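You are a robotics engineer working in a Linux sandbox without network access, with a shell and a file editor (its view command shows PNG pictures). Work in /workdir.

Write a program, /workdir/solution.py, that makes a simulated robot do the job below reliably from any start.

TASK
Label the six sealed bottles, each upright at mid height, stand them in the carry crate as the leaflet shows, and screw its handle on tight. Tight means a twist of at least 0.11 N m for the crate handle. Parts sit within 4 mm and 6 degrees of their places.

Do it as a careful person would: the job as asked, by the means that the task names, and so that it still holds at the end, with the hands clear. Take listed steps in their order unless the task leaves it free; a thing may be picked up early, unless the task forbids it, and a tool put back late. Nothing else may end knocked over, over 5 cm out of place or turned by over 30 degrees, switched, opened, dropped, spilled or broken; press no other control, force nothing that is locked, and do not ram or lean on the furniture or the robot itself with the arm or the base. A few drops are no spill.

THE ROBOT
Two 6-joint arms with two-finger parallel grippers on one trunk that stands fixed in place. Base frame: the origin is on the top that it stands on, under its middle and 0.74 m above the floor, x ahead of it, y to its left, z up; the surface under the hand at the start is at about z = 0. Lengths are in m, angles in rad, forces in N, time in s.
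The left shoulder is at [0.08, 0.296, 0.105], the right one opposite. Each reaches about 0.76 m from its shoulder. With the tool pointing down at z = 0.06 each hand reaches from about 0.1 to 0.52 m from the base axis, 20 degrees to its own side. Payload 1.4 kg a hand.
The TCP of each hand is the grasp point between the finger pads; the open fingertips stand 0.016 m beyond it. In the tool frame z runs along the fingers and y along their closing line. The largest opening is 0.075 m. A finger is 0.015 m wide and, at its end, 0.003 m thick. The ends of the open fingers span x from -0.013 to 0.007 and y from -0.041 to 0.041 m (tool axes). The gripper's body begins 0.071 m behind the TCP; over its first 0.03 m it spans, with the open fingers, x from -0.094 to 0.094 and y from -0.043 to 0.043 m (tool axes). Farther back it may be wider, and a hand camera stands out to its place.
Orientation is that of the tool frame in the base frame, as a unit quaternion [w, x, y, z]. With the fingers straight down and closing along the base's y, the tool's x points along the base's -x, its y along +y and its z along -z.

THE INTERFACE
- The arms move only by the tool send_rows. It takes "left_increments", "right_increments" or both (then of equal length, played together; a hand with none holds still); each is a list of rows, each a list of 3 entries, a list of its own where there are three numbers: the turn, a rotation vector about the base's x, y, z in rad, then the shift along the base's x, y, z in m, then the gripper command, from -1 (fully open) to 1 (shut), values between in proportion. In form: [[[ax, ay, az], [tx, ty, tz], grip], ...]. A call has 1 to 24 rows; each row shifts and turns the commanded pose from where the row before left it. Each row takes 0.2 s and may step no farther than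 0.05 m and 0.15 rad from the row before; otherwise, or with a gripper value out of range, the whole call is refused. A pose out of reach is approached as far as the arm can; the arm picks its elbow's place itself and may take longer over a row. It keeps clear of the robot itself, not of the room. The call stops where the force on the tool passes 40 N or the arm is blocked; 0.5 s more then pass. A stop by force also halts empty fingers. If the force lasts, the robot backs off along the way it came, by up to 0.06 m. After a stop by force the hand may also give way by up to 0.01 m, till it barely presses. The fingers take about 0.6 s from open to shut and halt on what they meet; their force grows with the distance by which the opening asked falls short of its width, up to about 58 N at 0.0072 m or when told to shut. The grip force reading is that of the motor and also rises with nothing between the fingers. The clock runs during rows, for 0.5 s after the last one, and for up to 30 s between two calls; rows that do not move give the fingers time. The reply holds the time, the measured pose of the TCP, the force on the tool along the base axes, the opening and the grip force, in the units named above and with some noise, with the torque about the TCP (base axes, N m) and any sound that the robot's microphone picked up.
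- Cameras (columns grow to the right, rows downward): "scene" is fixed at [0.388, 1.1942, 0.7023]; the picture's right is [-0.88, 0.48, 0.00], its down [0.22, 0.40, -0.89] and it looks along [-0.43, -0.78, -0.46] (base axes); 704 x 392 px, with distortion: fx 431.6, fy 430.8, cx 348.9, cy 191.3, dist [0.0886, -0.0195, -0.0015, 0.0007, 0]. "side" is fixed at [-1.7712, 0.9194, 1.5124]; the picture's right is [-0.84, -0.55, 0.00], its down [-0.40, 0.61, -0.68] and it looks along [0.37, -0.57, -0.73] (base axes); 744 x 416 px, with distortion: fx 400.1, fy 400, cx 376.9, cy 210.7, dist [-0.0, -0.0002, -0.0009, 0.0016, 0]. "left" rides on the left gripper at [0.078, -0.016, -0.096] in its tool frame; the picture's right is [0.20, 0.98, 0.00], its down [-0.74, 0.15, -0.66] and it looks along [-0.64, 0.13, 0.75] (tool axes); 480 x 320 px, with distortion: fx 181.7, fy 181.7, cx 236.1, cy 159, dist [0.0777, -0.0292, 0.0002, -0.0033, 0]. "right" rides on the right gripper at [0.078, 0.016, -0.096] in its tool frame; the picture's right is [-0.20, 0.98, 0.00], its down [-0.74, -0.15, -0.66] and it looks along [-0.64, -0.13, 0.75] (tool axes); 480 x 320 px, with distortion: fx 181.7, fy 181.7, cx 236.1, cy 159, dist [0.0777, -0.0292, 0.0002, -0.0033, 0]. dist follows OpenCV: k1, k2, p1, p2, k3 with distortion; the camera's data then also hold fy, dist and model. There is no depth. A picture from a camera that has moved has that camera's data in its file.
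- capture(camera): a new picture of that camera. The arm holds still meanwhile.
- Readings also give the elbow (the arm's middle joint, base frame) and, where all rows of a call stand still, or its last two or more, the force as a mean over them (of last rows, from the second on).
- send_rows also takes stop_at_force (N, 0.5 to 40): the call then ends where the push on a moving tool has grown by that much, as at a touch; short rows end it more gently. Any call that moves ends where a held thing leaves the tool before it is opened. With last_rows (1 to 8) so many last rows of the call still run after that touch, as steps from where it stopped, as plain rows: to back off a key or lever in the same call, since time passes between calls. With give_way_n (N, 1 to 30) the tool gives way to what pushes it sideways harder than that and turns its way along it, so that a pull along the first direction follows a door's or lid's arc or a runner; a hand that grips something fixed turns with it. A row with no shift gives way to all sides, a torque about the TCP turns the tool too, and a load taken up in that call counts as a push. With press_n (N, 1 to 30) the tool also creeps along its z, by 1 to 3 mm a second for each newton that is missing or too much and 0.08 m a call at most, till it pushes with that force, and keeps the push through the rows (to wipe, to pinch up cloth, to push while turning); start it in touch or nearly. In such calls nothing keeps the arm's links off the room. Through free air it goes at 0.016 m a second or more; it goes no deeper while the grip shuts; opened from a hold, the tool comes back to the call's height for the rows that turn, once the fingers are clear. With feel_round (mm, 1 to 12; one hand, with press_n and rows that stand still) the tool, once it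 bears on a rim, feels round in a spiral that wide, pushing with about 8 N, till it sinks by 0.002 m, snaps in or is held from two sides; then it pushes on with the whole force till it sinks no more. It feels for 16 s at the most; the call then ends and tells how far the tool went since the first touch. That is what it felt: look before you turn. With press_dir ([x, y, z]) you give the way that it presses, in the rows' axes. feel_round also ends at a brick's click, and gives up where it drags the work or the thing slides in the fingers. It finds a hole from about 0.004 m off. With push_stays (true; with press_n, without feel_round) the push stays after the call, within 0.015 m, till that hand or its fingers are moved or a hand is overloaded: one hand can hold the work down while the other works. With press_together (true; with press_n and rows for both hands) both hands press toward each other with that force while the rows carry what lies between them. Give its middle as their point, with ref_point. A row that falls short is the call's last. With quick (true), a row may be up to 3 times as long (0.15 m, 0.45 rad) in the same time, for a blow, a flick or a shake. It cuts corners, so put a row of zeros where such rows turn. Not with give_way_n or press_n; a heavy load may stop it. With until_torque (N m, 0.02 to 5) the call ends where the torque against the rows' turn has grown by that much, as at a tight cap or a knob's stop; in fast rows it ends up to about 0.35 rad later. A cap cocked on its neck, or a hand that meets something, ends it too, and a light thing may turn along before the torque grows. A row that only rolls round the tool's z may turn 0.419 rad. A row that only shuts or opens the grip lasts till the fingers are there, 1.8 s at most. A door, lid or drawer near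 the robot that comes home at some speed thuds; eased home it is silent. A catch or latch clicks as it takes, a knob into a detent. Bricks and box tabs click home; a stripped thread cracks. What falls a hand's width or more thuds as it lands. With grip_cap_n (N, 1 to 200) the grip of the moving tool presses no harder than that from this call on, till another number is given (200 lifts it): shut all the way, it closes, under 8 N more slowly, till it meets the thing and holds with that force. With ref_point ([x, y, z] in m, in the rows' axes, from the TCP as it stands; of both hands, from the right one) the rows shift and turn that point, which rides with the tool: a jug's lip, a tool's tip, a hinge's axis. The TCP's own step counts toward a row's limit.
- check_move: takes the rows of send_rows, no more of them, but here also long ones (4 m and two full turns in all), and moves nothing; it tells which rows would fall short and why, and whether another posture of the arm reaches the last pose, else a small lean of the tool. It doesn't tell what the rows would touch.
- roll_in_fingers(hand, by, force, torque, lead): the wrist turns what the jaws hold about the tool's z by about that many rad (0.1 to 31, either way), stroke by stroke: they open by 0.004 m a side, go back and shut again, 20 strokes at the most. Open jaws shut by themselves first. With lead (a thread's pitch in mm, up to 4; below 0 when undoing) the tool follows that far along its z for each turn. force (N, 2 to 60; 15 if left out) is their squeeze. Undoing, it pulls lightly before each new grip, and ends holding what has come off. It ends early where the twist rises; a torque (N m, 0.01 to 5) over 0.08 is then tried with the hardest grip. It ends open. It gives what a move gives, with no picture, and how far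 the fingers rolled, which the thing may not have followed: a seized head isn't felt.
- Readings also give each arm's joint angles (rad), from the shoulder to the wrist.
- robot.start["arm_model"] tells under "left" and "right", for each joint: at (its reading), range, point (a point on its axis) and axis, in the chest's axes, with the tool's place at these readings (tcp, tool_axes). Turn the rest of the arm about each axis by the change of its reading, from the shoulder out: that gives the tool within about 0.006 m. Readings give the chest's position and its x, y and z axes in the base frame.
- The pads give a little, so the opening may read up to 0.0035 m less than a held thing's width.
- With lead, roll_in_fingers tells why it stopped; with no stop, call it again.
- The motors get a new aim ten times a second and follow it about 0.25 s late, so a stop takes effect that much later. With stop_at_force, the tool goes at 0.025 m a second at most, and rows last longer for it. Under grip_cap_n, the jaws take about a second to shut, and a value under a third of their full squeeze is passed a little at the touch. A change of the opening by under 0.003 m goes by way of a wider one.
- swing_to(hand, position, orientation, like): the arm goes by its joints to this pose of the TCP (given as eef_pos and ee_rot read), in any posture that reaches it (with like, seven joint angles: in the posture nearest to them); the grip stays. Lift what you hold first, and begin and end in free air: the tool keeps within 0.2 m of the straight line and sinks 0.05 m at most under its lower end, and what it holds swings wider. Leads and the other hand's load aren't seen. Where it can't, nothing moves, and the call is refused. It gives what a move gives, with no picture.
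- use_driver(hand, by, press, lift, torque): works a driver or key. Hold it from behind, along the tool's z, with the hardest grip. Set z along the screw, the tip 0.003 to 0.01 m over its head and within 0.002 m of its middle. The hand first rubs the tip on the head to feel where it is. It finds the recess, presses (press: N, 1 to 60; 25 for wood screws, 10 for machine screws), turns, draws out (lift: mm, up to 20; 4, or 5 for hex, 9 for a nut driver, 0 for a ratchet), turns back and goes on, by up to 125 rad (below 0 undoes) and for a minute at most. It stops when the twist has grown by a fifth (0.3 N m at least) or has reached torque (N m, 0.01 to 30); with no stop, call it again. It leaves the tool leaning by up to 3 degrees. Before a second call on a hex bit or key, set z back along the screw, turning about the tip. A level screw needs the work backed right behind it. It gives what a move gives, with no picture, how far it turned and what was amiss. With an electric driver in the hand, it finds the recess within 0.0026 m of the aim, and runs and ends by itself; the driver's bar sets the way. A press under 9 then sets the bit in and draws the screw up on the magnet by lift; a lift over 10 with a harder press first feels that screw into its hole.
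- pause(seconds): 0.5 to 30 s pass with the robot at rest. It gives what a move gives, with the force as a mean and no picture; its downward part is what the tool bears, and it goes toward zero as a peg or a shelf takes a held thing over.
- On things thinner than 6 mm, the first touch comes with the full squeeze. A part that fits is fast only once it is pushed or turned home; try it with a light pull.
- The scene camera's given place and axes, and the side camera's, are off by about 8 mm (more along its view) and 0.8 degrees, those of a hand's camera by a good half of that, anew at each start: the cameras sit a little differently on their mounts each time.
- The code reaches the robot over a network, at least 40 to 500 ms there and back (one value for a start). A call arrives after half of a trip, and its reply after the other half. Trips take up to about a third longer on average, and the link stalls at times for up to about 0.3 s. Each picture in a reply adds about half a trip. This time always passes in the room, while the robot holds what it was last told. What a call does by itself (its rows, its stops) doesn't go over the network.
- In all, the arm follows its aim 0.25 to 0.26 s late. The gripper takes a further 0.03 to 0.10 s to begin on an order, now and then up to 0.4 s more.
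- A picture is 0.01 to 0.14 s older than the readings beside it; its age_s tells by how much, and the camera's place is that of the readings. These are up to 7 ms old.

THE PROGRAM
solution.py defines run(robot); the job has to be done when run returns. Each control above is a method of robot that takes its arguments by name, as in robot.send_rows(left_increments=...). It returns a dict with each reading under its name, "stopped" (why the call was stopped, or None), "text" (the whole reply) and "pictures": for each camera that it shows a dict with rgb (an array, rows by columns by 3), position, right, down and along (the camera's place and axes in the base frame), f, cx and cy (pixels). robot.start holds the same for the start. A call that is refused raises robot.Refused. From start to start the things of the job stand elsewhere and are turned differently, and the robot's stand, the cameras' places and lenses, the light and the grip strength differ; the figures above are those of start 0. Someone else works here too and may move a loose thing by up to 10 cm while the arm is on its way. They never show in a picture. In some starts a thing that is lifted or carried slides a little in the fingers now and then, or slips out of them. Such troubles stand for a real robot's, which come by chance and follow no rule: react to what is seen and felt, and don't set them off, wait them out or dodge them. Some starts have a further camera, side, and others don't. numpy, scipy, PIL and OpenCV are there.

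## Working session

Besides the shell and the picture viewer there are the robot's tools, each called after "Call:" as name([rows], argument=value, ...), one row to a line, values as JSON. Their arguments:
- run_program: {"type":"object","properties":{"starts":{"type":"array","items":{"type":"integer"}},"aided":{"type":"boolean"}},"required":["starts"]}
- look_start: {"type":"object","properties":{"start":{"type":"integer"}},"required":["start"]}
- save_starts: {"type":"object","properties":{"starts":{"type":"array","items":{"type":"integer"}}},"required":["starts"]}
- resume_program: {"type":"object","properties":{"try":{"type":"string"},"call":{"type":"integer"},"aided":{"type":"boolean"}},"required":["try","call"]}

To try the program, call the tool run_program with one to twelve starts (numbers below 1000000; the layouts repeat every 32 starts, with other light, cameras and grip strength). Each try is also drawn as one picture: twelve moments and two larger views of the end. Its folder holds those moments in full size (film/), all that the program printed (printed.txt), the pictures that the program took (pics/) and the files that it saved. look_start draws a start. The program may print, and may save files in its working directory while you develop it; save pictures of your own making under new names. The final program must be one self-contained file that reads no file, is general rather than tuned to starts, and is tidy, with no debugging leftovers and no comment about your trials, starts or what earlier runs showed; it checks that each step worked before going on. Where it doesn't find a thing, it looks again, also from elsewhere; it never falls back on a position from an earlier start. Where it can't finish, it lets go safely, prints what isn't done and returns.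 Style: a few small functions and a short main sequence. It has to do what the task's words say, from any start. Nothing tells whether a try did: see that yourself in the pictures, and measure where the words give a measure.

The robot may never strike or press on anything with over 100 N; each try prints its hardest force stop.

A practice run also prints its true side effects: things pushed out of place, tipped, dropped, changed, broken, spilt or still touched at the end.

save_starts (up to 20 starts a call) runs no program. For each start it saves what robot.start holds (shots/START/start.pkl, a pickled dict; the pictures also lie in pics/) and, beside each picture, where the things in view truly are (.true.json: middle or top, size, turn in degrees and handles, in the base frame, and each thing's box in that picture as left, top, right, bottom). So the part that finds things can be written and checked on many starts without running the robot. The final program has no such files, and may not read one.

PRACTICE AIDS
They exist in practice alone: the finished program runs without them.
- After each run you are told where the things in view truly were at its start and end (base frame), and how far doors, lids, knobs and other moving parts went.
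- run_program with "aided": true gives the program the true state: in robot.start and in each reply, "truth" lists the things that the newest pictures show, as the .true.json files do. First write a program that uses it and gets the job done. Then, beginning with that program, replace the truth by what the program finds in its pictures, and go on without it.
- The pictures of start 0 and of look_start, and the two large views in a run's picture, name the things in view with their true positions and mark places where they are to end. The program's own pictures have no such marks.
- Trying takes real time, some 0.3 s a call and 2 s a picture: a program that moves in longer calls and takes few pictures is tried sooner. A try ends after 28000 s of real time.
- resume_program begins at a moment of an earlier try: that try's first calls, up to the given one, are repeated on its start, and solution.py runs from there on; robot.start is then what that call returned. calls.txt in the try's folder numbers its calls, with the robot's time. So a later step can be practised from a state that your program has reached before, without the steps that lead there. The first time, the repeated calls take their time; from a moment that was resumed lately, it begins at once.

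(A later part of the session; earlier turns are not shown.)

```bash
cd /workdir; cat src/g_bottles.py src/h_labels.py
```

```text
# ----------------------------------------------------------------- bottles

WIDE, BODY_GAP, LOOSE, CAP_GAP = 0.066, 0.0485, 0.046, 0.032
FIRM, LIGHT = 60, 10
HANG = 11 * DEG
LEVEL_PITCHES = np.array([5, -5, 15, -12, 25]) * DEG
ASIDE = np.array([0, 20, -20, 40, -40, 60, -60, 80, -80, 100, -100]) * DEG


def as_load(thing, grip, pose=None):
    """A thing as the tool will hold it: its pose in tool axes."""
    return Plan(thing=thing, shape=thing.shape, pose=inv(grip) @ (thing.pose if pose is None else pose))


def pick_plan(arm, bottle, grip, pitch=None):
    """The way to a standing bottle's cap and up with it; backward, it sets a bottle down."""
    ready, lifted, load = arm.eased(grip @ shift(z=-0.045)), arm.eased(shift(z=0.02) @ grip), as_load(bottle, grip)
    return Plan(act=pick_up, bottle=bottle, ready=ready, grip=grip, lifted=lifted, load=load, pitch=pitch,
                legs=[([ready, grip], WIDE, None), ([lifted], CAP_GAP, load)])


def pick_plans(arm, bottle, pitches, turns=ASIDE):
    cap = bottle.point(z=CAP_HEIGHT)
    return (pick_plan(arm, bottle, tool_pose(cap, bearing(cap) + aside, pitch * DEG), pitch)
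            for pitch in pitches for aside in turns)


def go_to(arm, table, pose, gap=None, *without):
    """Travel to a pose and take a picture there. The fingers take their opening on the way."""
    if gap is not None:
        arm.jaws, arm.gap = 1 - 2 * gap / OPEN, max(gap, arm.gap)
    arm.travel(pose, table.things(*without))
    return arm.look()


def pick_up(arm, table, plan):
    bottle = plan.bottle
    view = go_to(arm, table, plan.ready, WIDE)
    move = locate(arm, view, bottle, table.things(bottle))
    arm.settle(move @ plan.grip)
    arm.take(plan.load, CAP_GAP, FIRM, [arm.eased(move @ plan.lifted)])


def raise_plan(arm, bottle, way, first, last):
    """Lift a lying bottle by its cap, so that it swings down between the fingers.

    The hand faces the way the cap points (1) or against it (-1); its pitch goes from first to last.
    In the second case it grips higher, or the bottle's shoulder would catch on the fingertips.
    """
    yaw, height = heading(bottle.pose[:3, 2]), CAP_HEIGHT + 0.003 * (way < 0)
    cap, facing_yaw = bottle.point(z=height), yaw if way > 0 else yaw + np.pi
    grip = tool_pose(cap + [0, 0, 0.001], facing_yaw, first)
    arc = (apply(shift(*bottle.place) @ turn(2, yaw) @ turn(1, angle * DEG), [0, 0, height]) for angle in (78, 66, 54, 42, 38, 38))
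    path = [arm.eased(tool_pose(point + [0, 0, up], facing_yaw, pitch))
            for point, up, pitch in zip(arc, (0.005,) * 4 + (0.02, 0.04), np.linspace(first, last, 6))]
    hanging = about(cap, turn(2, yaw) @ turn(1, HANG - np.pi / 2) @ turn(2, -yaw)) @ bottle.pose
    load = as_load(bottle, tool_pose(cap, facing_yaw, last), hanging)
    ready = arm.eased(shift(z=0.055) @ grip)
    return Plan(act=raise_up, bottle=bottle, ready=ready, grip=grip, path=path, load=load,
                legs=[([ready, grip], LOOSE + 0.008, None), (path, CAP_GAP, None), (path[-1:], CAP_GAP, load)])


def raise_plans(arm, bottle, ways=SIGNS):
    pitches = {1: [(10, 5), (10, 10), (0, 5), (20, 15), (0, -2), (25, 25), (-10, -5)], -1: [(22, 26), (32, 32), (15, 20)]}
    return (raise_plan(arm, bottle, way, first * DEG, last * DEG) for way in ways for first, last in pitches[way])


def raise_up(arm, table, plan):
    bottle = plan.bottle
    view = go_to(arm, table, plan.ready, LOOSE + 0.008)
    move = locate(arm, view, bottle, table.things(bottle, table.cradle))
    arm.settle(move @ plan.grip)
    arm.take(plan.load, CAP_GAP, LIGHT, [arm.eased(level_part(move, bottle.middle) @ T) for T in plan.path], 0.01)
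    arm.squeeze(FIRM)
    check_load(arm, arm.look(), 33)


def lying_in(cradle):
    return Thing(BOTTLE, cradle.pose @ shift(-0.063, 0, 0.043) @ turn(1, np.pi / 2))


def body_grip(bottle, way, pitch, height=0.062):
    return tool_pose(bottle.point(z=height) + [0, 0, 0.002], heading(way * bottle.pose[:3, 2]), pitch)


def carry_plan(arm, bottle, goal, way, pitch):
    """Take a lying bottle round its body and lay it down level, where the goal lies."""
    grip, place = body_grip(bottle, way, pitch), body_grip(goal, way, pitch, 0.066)
    ready, hover, load = arm.eased(shift(z=0.06) @ grip), arm.eased(shift(z=0.05) @ place), as_load(bottle, grip)
    return Plan(act=carry_level, bottle=bottle, goal=goal, ready=ready, grip=grip, hover=hover, place=place, load=load,
                legs=[([ready, grip], OPEN, None), ([ready, hover], BODY_GAP, load), ([place], 0.064, None)])


def carry_level(arm, table, plan):
    bottle, move = plan.bottle, np.eye(4)
    view = go_to(arm, table, plan.ready, OPEN)
    seen = locate(arm, view, bottle, table.things(bottle))
    arm.settle(seen @ plan.grip)
    arm.take(plan.load, BODY_GAP, 35, [seen @ shift(z=0.012) @ plan.grip, seen @ plan.ready])
    view = go_to(arm, table, plan.hover, None, bottle)
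    if table.cradled(plan.goal):
        move = locate(arm, view, table.cradle, table.things(bottle, table.cradle))
    arm.settle(move @ shift(z=0.012) @ plan.place, 0.002)
    arm.glide(move @ shift(z=-0.005) @ plan.place, step=0.004)
    bottle.pose, bottle.spin_known = level_part(move, plan.goal.middle) @ plan.goal.pose, False
    arm.open(0.064)
    arm.glide(move @ plan.hover, step=0.012)


def turning_plans(arm, table, bottle, avoid):
    """Ways to lay a lying bottle on a free spot, turned so that it can be raised from there."""
    spots, others = free_spots(arm, table, [bottle], avoid)[:40], table.things(bottle)
    for way, pitch in product(SIGNS, LEVEL_PITCHES):
        if room_for(arm, carry_plan(arm, bottle, bottle, way, pitch).legs, others) > 0.001:
            for spot, aside in product(spots, (0, 45, -45, 90, -90)):
                goal = Thing(BOTTLE, lying_at(spot, bearing(spot) + aside * DEG))
                if min(table.bare_round(goal.point(z=z)) for z in (0.02, 0.14)) > 0.04:
                    plan = carry_plan(arm, bottle, goal, way, pitch)
                    plan.legs += [([plan.place], BODY_GAP, plan.load)] + next(raise_plans(arm, goal)).legs
                    yield plan


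def free_spots(arm, table, without, avoid=()):
    """Places where a bottle can stand once some things are gone, the roomy ones out of the hand's way first."""
    spots = np.array([polar(angle, radius, 0) for radius in np.arange(0.18, 0.47, 0.02)
                      for angle in np.arange(-80 * DEG, 110 * DEG, 0.02 / radius)])
    room = np.min([np.minimum(t.distance(spots + [0, 0, 0.005]), t.distance(spots + [0, 0, 0.03]))
                   for t in table.things(*without) + [TRUNK, PEDESTAL]], 0) - 0.025
    way = np.ones(len(spots))
    for ball in swept(arm, avoid):
        if ball[2] - ball[3] < 0.17:
            way = np.minimum(way, np.linalg.norm(spots[:, :2] - ball[:2], axis=1) - ball[3] - 0.025)
    radius = np.linalg.norm(spots[:, :2] - BASE, axis=1)
    cost = (3 * np.maximum(0.04 - room, 0) + 3 * np.maximum(0.04 - way, 0) + np.maximum(abs(radius - 0.25) - 0.04, 0)
            + np.maximum(0.17 - np.linalg.norm(spots - table.crate.place, axis=1), 0) + 0.1 * np.minimum(room, 0.1))
    fits = (room > 0.018) & (way > 0.012) & (table.bare_round(spots) > 0.055)
    return spots[fits][np.argsort(cost[fits])]


def stand_plans(arm, table, bottle, avoid):
    """Ways to stand the held bottle on the table, turned so that it can be taken straight to the crate."""
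    upright = inv(arm.load.pose)
    spots = free_spots(arm, table, [bottle], avoid)
    for patient in (True, False):
        for spot in spots[:60] if patient else spots:
            def plan_for(aside):
                stood = Thing(BOTTLE, on_table(*spot[:2], bearing(spot) + aside - facing(upright)), bottle.colour)
                if bottle.spin_known:
                    regrip = wrap(grip_yaw(table, stood) - bearing(spot))
                    return max(abs(aside), abs(regrip)), stood, regrip
                return abs(aside - (ASIDE.max() if bottle.labelled else 0)), stood, 0.0

            for _, stood, regrip in sorted(map(plan_for, ASIDE), key=lambda p: p[0])[:3 if patient else None]:
                plan = pick_plan(arm, stood, stood.pose @ upright)
                if patient:
                    plan.legs += next(pick_plans(arm, stood, [CRATE_PITCH], [np.clip(regrip, -1.6, 1.6)])).legs
                yield plan


def stand_down(arm, table, bottle, avoid=()):
    """Stand the held bottle on a free spot, out of the way of the legs to avoid."""
    others = table.things(bottle)
    plan = choose(arm, stand_plans(arm, table, bottle, avoid), others)
    if plan is None:
        raise Setback("no room to stand a bottle")
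    check_load(arm, go_to(arm, table, plan.lifted, None, bottle))
    grip = arm.eased(plan.bottle.pose @ inv(arm.load.pose), plan.bottle.place, 8 * DEG)
    arm.settle(arm.eased(shift(z=0.008) @ grip), 0.003)
    arm.glide(shift(z=-0.005) @ grip, step=0.004)
    bottle.pose = plan.bottle.pose
    arm.open(WIDE)
    arm.glide(plan.ready, step=0.012)
    view = arm.look()
    move = locate(arm, view, bottle, others)
    if bottle.labelled:
        find_label([view], bottle, others, move @ inv(level_part(move, plan.bottle.middle)))
        if not bottle.spin_known:
            raise Setback("a label is out of sight")


def set_down_if_slid(arm, table, view):
    """Measure the held bottle. If too little of its cap is left between the fingers, stand it down and tell so."""
    check_load(arm, view)
    slid = inv(arm.load.pose)[2, 3] > CAP_HEIGHT + 0.009
    if slid:
        stand_down(arm, table, arm.load.thing)
    return slid


def fetch_plans(arm, table, bottle, ways=SIGNS):
    """All ways to take a bottle from where it is."""
    if bottle.upright:
        yield from pick_plans(arm, bottle, (20, 30, 40, 48, 55))
        return
    if not any(map(table.cradled, table.bottles)):
        yield from (carry_plan(arm, bottle, lying_in(table.cradle), *grip) for grip in product(SIGNS, LEVEL_PITCHES))
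    yield from raise_plans(arm, bottle, ways)


def move_bottle(arm, table, bottles, avoid=()):
    """Put one of some bottles somewhere else. Tells whether one could be got at."""
    for bottle in bottles:
        others = table.things(bottle)
        plan = choose(arm, fetch_plans(arm, table, bottle, [1]), others, 0.001)
        if not (plan or bottle.upright):
            plan = choose(arm, turning_plans(arm, table, bottle, avoid), others) or choose(arm, raise_plans(arm, bottle), others, 0.001)
        if plan:
            plan.act(arm, table, plan)
            if arm.load:
                stand_down(arm, table, bottle, avoid)
            return True
    return False


def clear_round(arm, table, bottle, avoid=()):
    """Move a bottle that is in the way of the hand that comes for another one. Tells whether it did."""
    loose = [b for b in table.loose() if b is not bottle]
    plan = choose(arm, fetch_plans(arm, table, bottle), table.things(bottle, *loose), -0.008)
    return plan is not None and move_bottle(arm, table, in_way(arm, plan.legs, loose), plan.legs + list(avoid))


def plan_with_room(arm, table, plans, without, avoid=()):
    """Choose a plan. If loose bottles are in the way of all good ones, move one aside instead and give None."""
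    loose = [b for b in table.loose() if b not in without]
    fixed, plans = table.things(*without, *loose), list(plans)
    best = choose(arm, plans, fixed, -0.008)
    if best is None:
        raise Setback("a place is out of reach")
    plan = choose(arm, (p for p in plans if not in_way(arm, p.legs, loose, 0.008)), fixed, best.room - 0.004)
    return plan or (None if move_bottle(arm, table, in_way(arm, best.legs, loose), best.legs + list(avoid)) else best)
# ------------------------------------------------------------------ labels

LABEL_GAP, TIPS_CLEAR = 0.0368, 0.0635
SHOVES, PLAY = (0.005, 0.015, 0.025, 0.035), 0.007


def shoved(cradle, shove):
    """The cradle after a bottle has been pushed back against its end stop."""
    return Thing(CRADLE, cradle.pose @ shift(min(0, PLAY - shove)))


def shove_needed(arm, table):
    """How far to push back with the next bottle, so that the hand has room to come for its cap again."""
    fixed = table.things(table.cradle, *table.loose())

    def room(shove):
        cradle = shoved(table.cradle, shove)
        plan = choose(arm, raise_plans(arm, lying_in(Thing(CRADLE, cradle.pose @ shift(0.003)))), fixed, -1)
        rear = apply(cradle.pose, LOAD_BALLS[CRADLE][:, :3])
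        return min(plan.room if plan else -1, *(t.distance(rear).min() for t in fixed))

    return max((shove for shove in SHOVES if table.shoved + shove < 0.038), key=room, default=SHOVES[0])


def lay_plan(arm, cradle, load, shove, lean, sway, last):
    """Rest the held bottle's bottom on the cradle's end stop, then let its cap turn in the fingers as it sinks."""
    pivot, yaw = cradle.point(-0.063, 0, 0.035), heading(cradle.pose[:3, 0])
    first, cap = grip_pitch(load.pose) - lean, apply(load.pose, [0, 0, CAP_HEIGHT])

    def pose(t):
        stop = cradle.pose @ shift(-0.063 - shove * min(1.5 * t, 1), 0, 0.031)
        bottom = stop @ turn(1, lean + t * (np.pi / 2 - lean)) @ shift(0.003 * t - 0.011)
        T = tool_pose(apply(bottom, [0, 0, CAP_HEIGHT]), yaw, first + t * (last - first)) @ shift(*-cap)
        return arm.eased(T, pivot, sway)

    touch, *path = map(pose, np.arange(7) / 6)
    hover, clear = arm.eased(shift(z=0.022) @ touch, most=14 * DEG), shift(z=0.06) @ path[-1]
    pushed = as_load(shoved(cradle, shove), path[-1]) if shove > PLAY else None
    return Plan(shove=shove, angles=(lean, sway, last), hover=hover, touch=touch, path=path, clear=clear,
                legs=[([hover, touch], CAP_GAP, load), (path, CAP_GAP, None), (path[-1:], LOOSE, pushed), ([clear], LOOSE, None)])


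def lay_plans(arm, cradle, load, shove):
    return (lay_plan(arm, cradle, load, shove, lean * DEG, sway * DEG, last * DEG)
            for sway, lean, last in product((0, 8, 16, 24), (28, 35, 21, 42), (10, 20, 0)))


def lay_in_cradle(arm, table, bottle, plan):
    view = go_to(arm, table, plan.hover, None, bottle)
    if set_down_if_slid(arm, table, view):
        return
    plan = lay_plan(arm, table.cradle, arm.load, plan.shove, *plan.angles)
    move = locate(arm, view, table.cradle, table.things(bottle, table.cradle))
    arm.settle(arm.eased(move @ shift(z=0.014) @ plan.touch), 0.002)
    arm.glide(move @ plan.touch, step=0.004)
    arm.squeeze(12)
    arm.glide(*(move @ T for T in plan.path), step=0.008)
    table.cradle.pose = shoved(table.cradle, plan.shove).pose
    table.shoved += max(0, plan.shove - PLAY)
    bottle.pose = lying_in(table.cradle).pose
    arm.open(LOOSE)
    arm.glide(move @ plan.clear)


def label_grip(crown, pitch):
    """The tool's pose for the label whose crown is at a pose; the fingertips hold its two edges."""
    return crown @ tool_pose([0, 0, -0.008], np.pi / 2, pitch) @ shift(z=-0.009)


def crown_of(bottle):
    """Where a label belongs on the bottle in the cradle: at its middle, with the label's top toward the cap."""
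    return on_table(*bottle.point(z=LABEL_HEIGHT)[:2], heading(bottle.pose[:3, 2]) - np.pi / 2) @ shift(z=0.0682)


def drop_plan(bottle, load, ahead):
    """Let a held label down just over the bottle, after a look from some way ahead."""
    drop = shift(z=0.0105) @ crown_of(bottle) @ inv(load.pose)
    hover = shift(z=0.035) @ drop
    look = shift(*ahead * bottle.pose[:3, 2] + [0, 0, 0.003]) @ hover
    return Plan(look=look, hover=hover, drop=drop, legs=[([look, hover, drop], 0.049, None)])


def rack_plan(arm, table, bottle, slot, pitch):
    label = Thing(LABEL, table.rack.pose @ slot)
    grip = label_grip(label.pose, pitch)
    near, ready, load = arm.eased(shift(z=0.02) @ grip), arm.eased(shift(z=0.045) @ grip), as_load(label, grip)
    drop = drop_plan(bottle, load, 0.075)
    return Plan(slot=slot, ready=ready, near=near, grip=grip, load=load, drop=drop,
                legs=[([ready, near, grip], 0.049, None)] + drop.legs)


def rack_plans(arm, table, bottle):
    slots = sorted(table.slots, key=lambda slot: reach(apply(table.rack.pose, slot[:3, 3])))
    return (rack_plan(arm, table, bottle, slot, pitch * DEG) for slot in slots for pitch in (5, -3, 13, 21, -10, 29, 37))


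def press_plans(bottle):
    for pitch in (5, -3, -10, 13):
        press = shift(z=0.0135) @ label_grip(crown_of(bottle), pitch * DEG)
        over = shift(z=0.035) @ press
        yield Plan(over=over, press=press, legs=[([over], WIDE, None), ([press], 0.015, None)])


def emblems(view, poses):
    """What is printed on a label at each of some poses, less its shading, as unit vectors."""
    a, y = np.meshgrid(np.linspace(-0.62, 0.62, 24), np.linspace(-0.016, 0.016, 24))
    face = np.dstack([0.0252 * np.sin(a), y, 0.0252 * (np.cos(a) - 1)]).reshape(-1, 3)
    grey = np.log(view.smooth.mean(2) + 10)
    ink = np.clip(grey - cv2.medianBlur(grey, 5) / 2 - cv2.GaussianBlur(grey, (0, 0), 2.5) / 2, -0.1, 0.05)
    seen = sample(ink, view.project(face @ np.swapaxes(poses[:, :3, :3], 1, 2) + poses[:, None, :3, 3]))
    return unit(seen - seen.mean(1, keepdims=True))


def take_label(arm, table, plan):
    view = go_to(arm, table, plan.ready, 0.049)
    parts = [(LABEL, plan.slot), (RACK, np.eye(4))] + [(LABEL, slot) for slot in table.slots if slot is not plan.slot]
    move = locate(arm, view, table.rack, table.things(table.rack), parts)
    if table.emblem is None:
        table.emblem = emblems(view, (move @ plan.load.thing.pose)[None])[0]
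    arm.settle(move @ plan.near)
    arm.creep(move @ plan.grip)
    arm.take(plan.load, LABEL_GAP, 5, [move @ plan.near, move @ plan.ready])
    table.slots = [slot for slot in table.slots if slot is not plan.slot]
    table.emptied[plan.load.thing] = plan.slot


def set_label(arm, table, bottle, plan):
    view = go_to(arm, table, plan.look)
    slip = check_load(arm, view)
    move = locate(arm, view, bottle, table.things(bottle, table.cradle))
    tips = apply(plan.drop @ slip, [[-0.007, 0, 0.016], [0.007, 0, 0.016]])
    drop = move @ shift(z=max(0, TIPS_CLEAR - tips[:, 2].min())) @ plan.drop @ slip
    arm.settle(shift(z=0.012) @ drop, 0.0008)
    arm.creep(drop)
    arm.play([arm.q])
    arm.open(arm.gap + 0.008)
    table.unpressed = True
    arm.glide(move @ plan.hover, step=0.01)


def press_label(arm, table, bottle, plan):
    """Press the label down with the fingertips and check where it sits."""
    others = table.things(bottle, table.cradle)
    move = locate(arm, go_to(arm, table, plan.over, WIDE), bottle, others)
    arm.open(0.015)
    arm.settle(move @ shift(z=0.012) @ plan.press, 0.002)
    arm.glide(move @ shift(z=-0.016) @ plan.press, step=0.004)
    arm.glide(move @ plan.over, step=0.01)
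    arm.open(WIDE)
    view, before = arm.look(), bottle.middle
    move = locate(arm, view, bottle, others)
    if find_label([view], bottle, others, move @ inv(level_part(move, before))) is None:
        raise Setback("the label is not on the bottle")
    bottle.labelled, table.unpressed = True, False
```

```bash
cd /workdir; cat src/f_survey.py src/m_main.py src/j_steps.py
```

```text
# ------------------------------------------------------------------ survey

OUTLOOKS = ([(a, 0.17, 32, 70) for a in (-65, -40, -10, 20, 50, 80)]
            + [(a, 0.17, 32, 0) for a in (75, 50, 25, -5, -35, -60)]
            + [(a, 0.17, 32, -70) for a in (-65, -35, -5, 25, 50)] + [(a, 0.27, 24, -95) for a in (-30, -60)])

# For each shape: the least share of its edges that must be found, its hue and the least share of that.
LOOKS = {CRADLE: (0.22, "wood", 0.4), CRATE: (0.35, "white", 0), HANDLE: (0.12, "red", 0.25), RACK: (0.15, "dark", 0.08)}


class Table:
    """What the robot knows of the things on the table. A labelled bottle's x axis goes through its label."""

    def __init__(self):
        self.crate = self.rack = self.cradle = self.handle = self.stand = self.bare = self.bench = self.emblem = None
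        self.bottles, self.slots, self.emptied, self.strays = [], list(SLOTS), {}, []
        self.shoved = self.stalls = 0
        self.unpressed = self.mounted = False

    @property
    def tight(self):
        """Two strokes in a row on the handle have stalled."""
        return self.stalls >= 2

    def things(self, *without):
        things = [t for t in [self.crate, self.rack, self.cradle, self.handle, self.stand] + self.bottles + self.strays
                  if t is not None and t not in without]
        return things + [Thing(LABEL, self.rack.pose @ slot) for slot in self.slots if self.rack in things]

    def cell_of(self, bottle):
        misses = [np.linalg.norm((self.crate.pose @ cell)[:2, 3] - bottle.middle[:2]) for cell in CELLS]
        return int(np.argmin(misses)) if bottle.upright and min(misses) < 0.025 else None

    def loose(self):
        return [b for b in self.bottles if self.cell_of(b) is None]

    def crated(self):
        """The bottles in the crate, each with its cell."""
        return {b: CELLS[self.cell_of(b)] for b in self.bottles if self.cell_of(b) is not None}

    def bare_round(self, points):
        """How far the table's top reaches round points without an end or a leaflet."""
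        return sample(self.bare, (points[..., :2] - GRID[0, 0]) / CELL)

    def cradled(self, bottle):
        return not bottle.upright and np.linalg.norm((bottle.middle - self.cradle.point(0.02))[:2]) < 0.035


def park_right_arm(robot):
    arm = Arm(robot, "right")
    arm.rise(0.24)
    arm.follow([arm.joints(shift(0, -2 * BASE[1]) @ tool_pose(polar(-30 * DEG, 0.22, 0.32), -30 * DEG, 42 * DEG))])


def look_round(arm, things, skew):
    """Pictures of the whole table from above the bottles."""
    views = []
    for angle, radius, pitch, roll in OUTLOOKS:
        angle = (angle + skew) * DEG
        arm.travel(arm.eased(tool_pose(polar(angle, radius, 0.24), angle, pitch * DEG, roll * DEG)), things)
        if not views:
            arm.open(OPEN)
        views.append(arm.look())
    return views


def past_foot(view, poses, steps):
    """For poses of the handle, points some mm from its foot, on the side where its shaft ends in a picture."""
    feet, axes = poses[..., None, :3, 3], poses[..., None, :3, 2]
    return feet + MM * np.array(steps)[:, None] * unit(np.cross(axes, np.cross(view.eye - feet, axes)))


def best_pose(views, thing, parts, poses, odds, others, pardon=0.0):
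    """The number of the pose that some pictures support best; the colours of a bottle or a handle count as well."""
    support = sum(edge_support(view, parts, poses, others, pardon) for view in views) / len(views)
    if thing.shape is BOTTLE:
        support += 0.15 * (1 + bottle_evidence(views, [view.clear for view in views], thing.colour, poses))
    if thing.shape is HANDLE:
        at = views[0].project(past_foot(views[0], poses, (0, 4, 9, 12)))
        support += 0.04 * (sample(views[0].clear, at) * sample(views[0].hues["red"], at)) @ [0.3, 0.3, -1, -1]
    return np.argmax(support * odds)


def lengthwise_error(view, pose):
    """How far a lying bottle is off along its axis; the top edge of its filling shows this best."""
    eye = apply(inv(pose), view.eye)
    spins, heights = np.meshgrid(heading(eye) + np.arange(-35, 36, 5) * DEG, FILLED + np.arange(-12, 12.1, 0.25) * MM)
    points = apply(pose, np.dstack([0.0235 * np.cos(spins), 0.0235 * np.sin(spins), heights]))
    blue = np.log(sample(view.smooth, view.project(points))[..., 2] + 10)
    rise = np.median(blue[6:] - blue[:-6], 1)
    return heights[3 + rise.argmax(), 0] - FILLED if rise.max() > 0.25 and 0.035 < eye[2] < FILLED else 0.0


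def fit_thing(views, thing, others, parts=None):
    """The small move that brings a thing onto its images, and the share of its edges that are there.

    One close view takes the thing's distance from its height; two give both.
    """
    parts, start = parts or [(thing.shape, np.eye(4))], np.zeros(6)
    if len(views) <= 2:
        moves = lattice((-20, 20, 2), (-20, 20, 2), (-12, 12, 3))
        poses = np.tile(thing.pose, (len(moves), 1, 1))
        poses[:, :3, 3] += moves * MM
        start[:3] = MM * moves[best_pose(views, thing, parts, poses, 1 - ((moves / [63, 63, 35]) ** 2).sum(1), others)]
    spin = 1e-5 if thing.shape is BOTTLE and thing.upright else 0.08
    pose, hits = fit_edges(views, parts, lambda x: about(thing.middle, twist(x)) @ thing.pose, start,
                           [0.01, 0.01, 0.005 if len(views) == 2 else 0.0015, 0.008, 0.008, spin], (4, 3, 2, 2, 1.5, 1.5), others)
    if thing.shape is BOTTLE and not thing.upright and len(views) == 1:
        pose = pose @ shift(z=lengthwise_error(views[0], pose))
    return pose @ inv(thing.pose), hits


def level_part(move, point):
    """The part of a move that keeps a thing flat on the table."""
    return about(point, on_table(*(apply(move, point) - point)[:2], heading(move[:3, 0])))


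def find_thing(top, shape, guesses, before, others, contents=(), height=0.0):
    """Fit a shape at each guessed pose; the best one counts. What was seen from close by is sought near its place."""
    known = before is not None and before.confirmed
    poses = [pose @ shift(z=height) for pose in guesses(top, before.place if known else None)]
    if before is not None and shape is CRATE:
        poses = [pose if pose[:3, 0] @ before.pose[:3, 0] > 0 else pose @ turn(2, np.pi) for pose in poses]
    rated = []
    for k, pose in enumerate([before.pose] + poses if known else poses):
        thing = Thing(shape, pose)
        move, hits = fit_thing(top.views, thing, others, [(shape, np.eye(4)), *contents])
        thing.pose, thing.confirmed = level_part(move, thing.middle) @ pose, known
        rated.append((hits * (1.2 if k == 0 else 1), thing))
    return max(rated, key=lambda pair: pair[0])[1]


def find_label(views, bottle, others, move=np.eye(4)):
    """Turn a bottle's x axis to its label. Gives the label's height on it, or None if none is in view."""
    spins, heights = np.meshgrid(np.arange(0, 360, 2) * DEG, np.arange(25, 126) * MM)
    outward = np.c_[np.cos(spins).ravel(), np.sin(spins).ravel(), np.zeros(spins.size)]
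    points = apply(move @ bottle.pose, 0.0252 * outward + np.outer(heights, [0, 0, 1]))
    outward, total, count = outward @ (move @ bottle.pose)[:3, :3].T, 0.0, 0.3
    for view in views:
        _, saturation, value = cv2.cvtColor(sample(view.smooth, view.project(points))[None], cv2.COLOR_RGB2HSV)[0].T
        seen = view.shows(points, others) * np.clip(5 * (unit(view.eye - points) * outward).sum(1) - 1, 0, 1)
        total, count = total + seen * np.clip(np.minimum((0.2 - saturation) / 0.08, (value - 50) / 30), -1, 1), count + seen
    unrolled = np.tile((total / count).reshape(spins.shape).astype(np.float32), 3)
    paper, margin = (cv2.blur(unrolled, size)[:, 180:360] for size in ((49, 41), (59, 51)))
    score = paper - 0.75 * margin
    best = np.clip(score - 0.96 * score.max(), 0, None)
    if score.max() < 0.25:
        return None
    bottle.pose, bottle.spin_known = bottle.pose @ turn(2, np.angle((best * np.exp(1j * spins)).sum())), True
    return (best * heights).sum() / best.sum()


def find_bar(views, handle):
    """Turn a standing handle to where its bar is reddest."""
    bar = patch((-26, 26), (-4, 4)) + [0, 0, BAR]
    handle.pose = max((handle.pose @ turn(2, yaw) for yaw in HALF_TURN),
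                      key=lambda pose: sum(share(view, "red", apply(pose, bar)) for view in views))


def recognise(bottles, before):
    """Carry over what was known of the bottles to those seen now, nearest pairs first."""
    pairs = sorted(((np.linalg.norm(new.middle - old.middle), i, j) for i, new in enumerate(bottles)
                    for j, old in enumerate(before) if new.colour == old.colour))
    while pairs:
        distance, i, j = pairs[0]
        new, old = bottles[i], before[j]
        new.labelled = old.labelled
        if old.spin_known and distance < 0.015 and new.pose[:3, 2] @ old.pose[:3, 2] > 0.9:
            new.pose, new.spin_known = shift(*(new.middle - old.middle)[:2]) @ old.pose, True
        pairs = [p for p in pairs if p[1] != i and p[2] != j]


def find_free_labels(top, table):
    """The labels not yet stuck are on the rack, or have fallen on the table or on the bottle in the cradle."""
    paper, stuck = top.hue("white", 0.045, (-8, 8), (-8, 8)), sum(b.labelled for b in table.bottles)
    table.slots = [slot for slot in SLOTS if not any(slot is empty for empty in table.emptied.values())
                   and (at_place(paper, table.rack.pose @ slot) > 0.62 or table.emblem is None)]
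    lost = max(0, 6 - stuck - len(table.slots))
    guesses = stray_guesses(top, table.things(*table.strays), lost)
    table.strays = [fallen(pose[:3, 3], 0) for pose in guesses]
    table.unpressed = lost > len(guesses) and any(
        table.cradled(b) and not b.labelled and find_label(top.views, b, table.things(b)) for b in table.bottles)


def find_all(views, table):
    """Find everything in the views. Bottles that were in the crate stay there, wherever it is."""
    top, cells = Overhead(views), table.crated()
    table.crate = find_thing(top, CRATE, crate_guesses, table.crate, [], [(BOTTLE, cell) for cell in cells.values()])
    for bottle, cell in cells.items():
        bottle.pose = table.crate.pose @ cell
    likely = [b.pose for b in table.bottles if b not in cells] + ([lying_in(table.cradle).pose] if table.cradle else [])
    loose = find_bottles(top, list(cells), likely)
    if len(loose) + len(cells) < 6:
        raise Setback("a bottle is out of sight")
    recognise(loose, [b for b in table.bottles if b not in cells])
    table.bottles = bottles = loose + list(cells)
    table.cradle = find_thing(top, CRADLE, cradle_guesses, table.cradle, bottles)
    table.rack = find_thing(top, RACK, rack_guesses, table.rack, bottles)
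    if table.rack.pose[0, 0] > 0:
        table.rack.pose = table.rack.pose @ turn(2, np.pi)
    if table.mounted:
        table.handle = Thing(HANDLE, shift(*table.crate.place[:2], table.handle.place[2]))
        find_bar(views, table.handle)
    else:
        table.handle = find_thing(top, HANDLE, handle_guesses, table.handle, bottles, height=0.01)
        table.stand = Thing(STAND, on_table(*table.handle.place[:2]))
    for bottle in loose:
        if not bottle.upright:
            bottle.pose[2, 3] = 0.043 if table.cradled(bottle) else 0.025
        move, _ = fit_thing(views, bottle, table.things(bottle))
        bottle.pose = level_part(move, bottle.middle) @ bottle.pose
        if bottle.labelled:
            find_label(views, bottle, table.things(bottle))
    find_free_labels(top, table)
    bare = top.level(0.0)["table"] > 0.2
    for bottle in bottles:
        bare |= bottle.distance(np.dstack([GRID, np.full(bare.shape, 0.025)])) < 0.02
    table.bare = cv2.distanceTransform(cv2.medianBlur(bare.astype(np.uint8), 5), cv2.DIST_L2, 5) * CELL


def survey(arm, table, skew):
    """Look at the whole table and find everything anew."""
    views = look_round(arm, table.things(), skew)
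    arm.gain = white_balance(views)
    arm.offsets, arm.mount = calibrate(views)
    arm.base = base_error(arm.offsets)
    find_all(views, table)


def in_hand(arm, view):
    """What the hand holds, in the base frame."""
    return [] if arm.load is None else [Thing(arm.load.shape, view.tool @ arm.load.pose)]


def is_there(view, thing, pose, hits, others):
    """Whether the share of edges found, and the colours at a pose, are those of a thing."""
    core = apply(pose, thing.shape.bulk[0].core())
    if thing.shape is BOTTLE:
        mask = unhidden(view, [o for o in others if o.shape is BOTTLE and o.hides(core, view.eye).any()])
        return hits > 0.2 and bottle_evidence([view], [mask], thing.colour, pose[None])[0] > 0
    least_hits, hue, least_share = LOOKS[thing.shape]
    return hits > least_hits and share(view, hue, core, others) >= least_share and share(view, "table", core, others) < 0.2


def locate(arm, view, thing, others, parts=None, more=()):
    """Find a thing near its place in a close picture, or more. Gives the move that brings planned poses along."""
    others = others + in_hand(arm, view)
    move, hits = fit_thing([view, *more], thing, others, parts)
    if not is_there(view, thing, move @ thing.pose, hits, others):
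        raise Setback("a thing is not where it was")
    thing.pose, thing.confirmed = level_part(move, thing.middle) @ thing.pose, True
    return move


def check_load(arm, view, swing=15):
    """Measure how the held thing sits in the fingers; it may have slid, or swung by some degrees about their closing line.

    Gives the move, in tool axes, that makes up for it.
    """
    load, before = arm.load, arm.load.pose
    shape, start, spans = load.shape, np.zeros(6), (8, 5, 3, 2, 1.5)
    if shape is BOTTLE:
        facing_eye = turn(2, heading(apply(inv(view.tool @ before), view.eye)))
        shape = Shape(shape.solids, shape.bulk, [carried(facing_eye, CLOSE_EDGES)], shape.soft)
    parts = [(shape, np.eye(4))]
    if shape is not LABEL:
        slips = lattice((-12, 14, 2), (-6, 24, 2), (-swing, swing, 1.5))
        moves = np.insert(slips, [1, 2, 3], 0, 1) * [MM, 0, MM, 0, DEG, 0]
        poses = view.tool @ np.array([twist(move) for move in moves]) @ before
        odds = 1 - ((slips / [40, 70, 2.7 * swing]) ** 2).sum(1)
        start = moves[best_pose([view], load.thing, parts, poses, odds, [], 0.8 * (load.shape is BOTTLE))]
        spans = spans[2:]
    pose, _ = fit_edges([view], parts, lambda x: view.tool @ twist(start + x) @ before, np.zeros(6),
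                        [0.002, 0.0005, 0.0015, 0.008, 0.04, 1e-5], spans)
    load.pose = inv(view.tool) @ pose
    return before @ inv(load.pose)
# -------------------------------------------------------------------- main

def put_back(arm, table):
    """Return what the hand holds to where it was taken from."""
    load = arm.load
    if load.shape is HANDLE and abs(grip_pitch(load.first) - grip_pitch(load.pose)) > 7 * DEG:
        pivot_handle(arm, table, grip_pitch(load.first))
    view = go_to(arm, table, load.way[-1], None, load.thing)
    (check_handle if load.shape is HANDLE else check_load)(arm, view, 15)
    *down, home = (arm.eased(T @ load.first @ inv(load.pose)) for T in load.way[::-1])
    arm.glide(*down, step=0.008)
    if load.shape is not HANDLE:
        arm.settle(down[-1])
        arm.glide(shift(z=-0.002) @ home, step=0.004)
    elif not peck(arm, shift(z=0.004) @ down[-1], PECKS[:19], np.inf):
        raise Setback("the handle does not go back into its stand")
    arm.open(load.gap)
    table.emptied.pop(load.thing, None)


def back_off(arm):
    clear = arm.eased(shift(z=0.045) @ arm.target)
    if arm.reaches(clear):
        arm.glide(clear, step=0.008)


def let_go(arm, table):
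    """After a setback: set down what the hand still holds, open it and draw it back."""
    load = arm.load
    if load is not None and abs(arm.gap - load.width) < 0.005:
        back_off(arm)
        if load.shape is BOTTLE and not load.thing.upright and load.width < 0.04:
            stand_down(arm, table, load.thing)
        else:
            put_back(arm, table)
    else:
        arm.open(min(arm.gap + 0.012, OPEN))
    back_off(arm)


def attempt(action, *arguments):
    """Tells whether an action went through."""
    try:
        action(*arguments)
        return True
    except Setback as trouble:
        print(f"setback: {trouble}")
        return False


def work(arm, table, skew, budget):
    survey(arm, table, skew)
    for _ in budget:
        if not (labelling_step(arm, table) or crating_step(arm, table) or handle_step(arm, table)):
            return


def report(table):
    missing = {"bottles to label": 6 - sum(b.labelled for b in table.bottles), "bottles to crate": 6 - len(table.crated()),
               "handle to screw tight": int(not table.tight)}
    print("not done: " + ", ".join(f"{n} {what}" for what, n in missing.items() if n) if any(missing.values()) else "done")


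def run(robot):
    park_right_arm(robot)
    arm, table = Arm(robot, "left"), Table()
    arm.rise(0.24)
    budget = iter(range(130))
    for skew in (0, 6, -6, 3, -3, 9, -9, 0):
        if attempt(work, arm, table, skew, budget):
            break
        if not attempt(let_go, arm, table):
            attempt(let_go, arm, table)
    attempt(arm.travel, fk(HIGHWAY + [-60 * DEG, 0, 0, 0, 0, 0]), table.things())
    report(table)
# --------------------------------------------------------------- labelling

def laying_grips(arm, cradle, shove):
    """The pitches of a cap grip from which a bottle can be laid in the cradle, each with some ways to do so."""
    loads = {pitch: as_load(Thing(BOTTLE, np.eye(4)), tool_pose([0, 0, CAP_HEIGHT], 0, pitch * DEG))
             for pitch in (30, 37, 44, 23)}
    lays = {pitch: list(islice((p for p in lay_plans(arm, cradle, load, shove) if room_for(arm, p.legs, []) > 0), 12))
            for pitch, load in loads.items()}
    return {pitch: plans for pitch, plans in lays.items() if plans}


def bench_legs(arm, table, grips):
    """What the hand sweeps over the cradle and the rack while it labels a bottle."""
    lying, bare = lying_in(table.cradle), table.things(table.cradle, table.rack, *table.bottles)
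    plans = [choose(arm, plans, bare, -1) for plans in (sum(grips.values(), []), raise_plans(arm, lying), press_plans(lying))]
    plans += [choose(arm, (p for p in rack_plans(arm, table, lying) if p.slot is slot), bare) for slot in table.slots]
    return [leg for plan in plans if plan for leg in plan.legs]


def cradle_next(arm, table, bare, grips, bench):
    """Lay one of the bare bottles in the cradle; those that lie, or stand in the way, go first."""
    first = in_way(arm, bench, bare)
    bare = sorted(bare, key=lambda b: (b.upright, (first + [b]).index(b), reach(b.middle)))
    for bottle in bare:
        if not bottle.upright and (move_bottle(arm, table, [bottle], bench) or clear_round(arm, table, bottle, bench)):
            return
        pick = bottle.upright and choose(arm, pick_plans(arm, bottle, grips), table.things(bottle))
        if pick:
            lay = plan_with_room(arm, table, grips[pick.pitch], [bottle, table.cradle], bench)
            if lay:
                pick_up(arm, table, pick)
                lay_in_cradle(arm, table, bottle, lay)
            return
    if not move_bottle(arm, table, bare, bench) and not any(clear_round(arm, table, b, bench) for b in bare):
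        raise Setback("no bare bottle can be got at")


def label_cradled(arm, table, bottle, bench):
    """Take the bottle in the cradle one step further: set a label on it, press that down, or stand the bottle up."""
    without = [bottle, table.cradle]
    if bottle.labelled:
        plan = plan_with_room(arm, table, raise_plans(arm, bottle), without, bench)
        if plan:
            raise_up(arm, table, plan)
            stand_down(arm, table, bottle, bench)
    elif table.unpressed:
        plan = plan_with_room(arm, table, press_plans(bottle), without, bench)
        if plan:
            press_label(arm, table, bottle, plan)
    elif table.strays:
        stray_step(arm, table, bottle, bench)
    elif table.slots:
        plan = plan_with_room(arm, table, rack_plans(arm, table, bottle), without + [table.rack], bench)
        if plan:
            take_label(arm, table, plan)
            set_label(arm, table, bottle, plan.drop)
    else:
        raise Setback("a label is lost")


def labelling_step(arm, table):
    """Do the next piece of the labelling. Tells whether there was one."""
    bottle = next((b for b in table.bottles if table.cradled(b)), None)
    bare = [b for b in table.bottles if not b.labelled]
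    if bottle is None and not bare:
        return False
    if bottle is None or table.bench is None:
        grips = laying_grips(arm, table.cradle, shove_needed(arm, table))
        table.bench = bench_legs(arm, table, grips)
    bench = table.bench if bare else []
    if bottle:
        label_cradled(arm, table, bottle, bench)
    elif not (table.strays and stray_step(arm, table, None, bench)):
        cradle_next(arm, table, bare, grips, bench)
    return True
```

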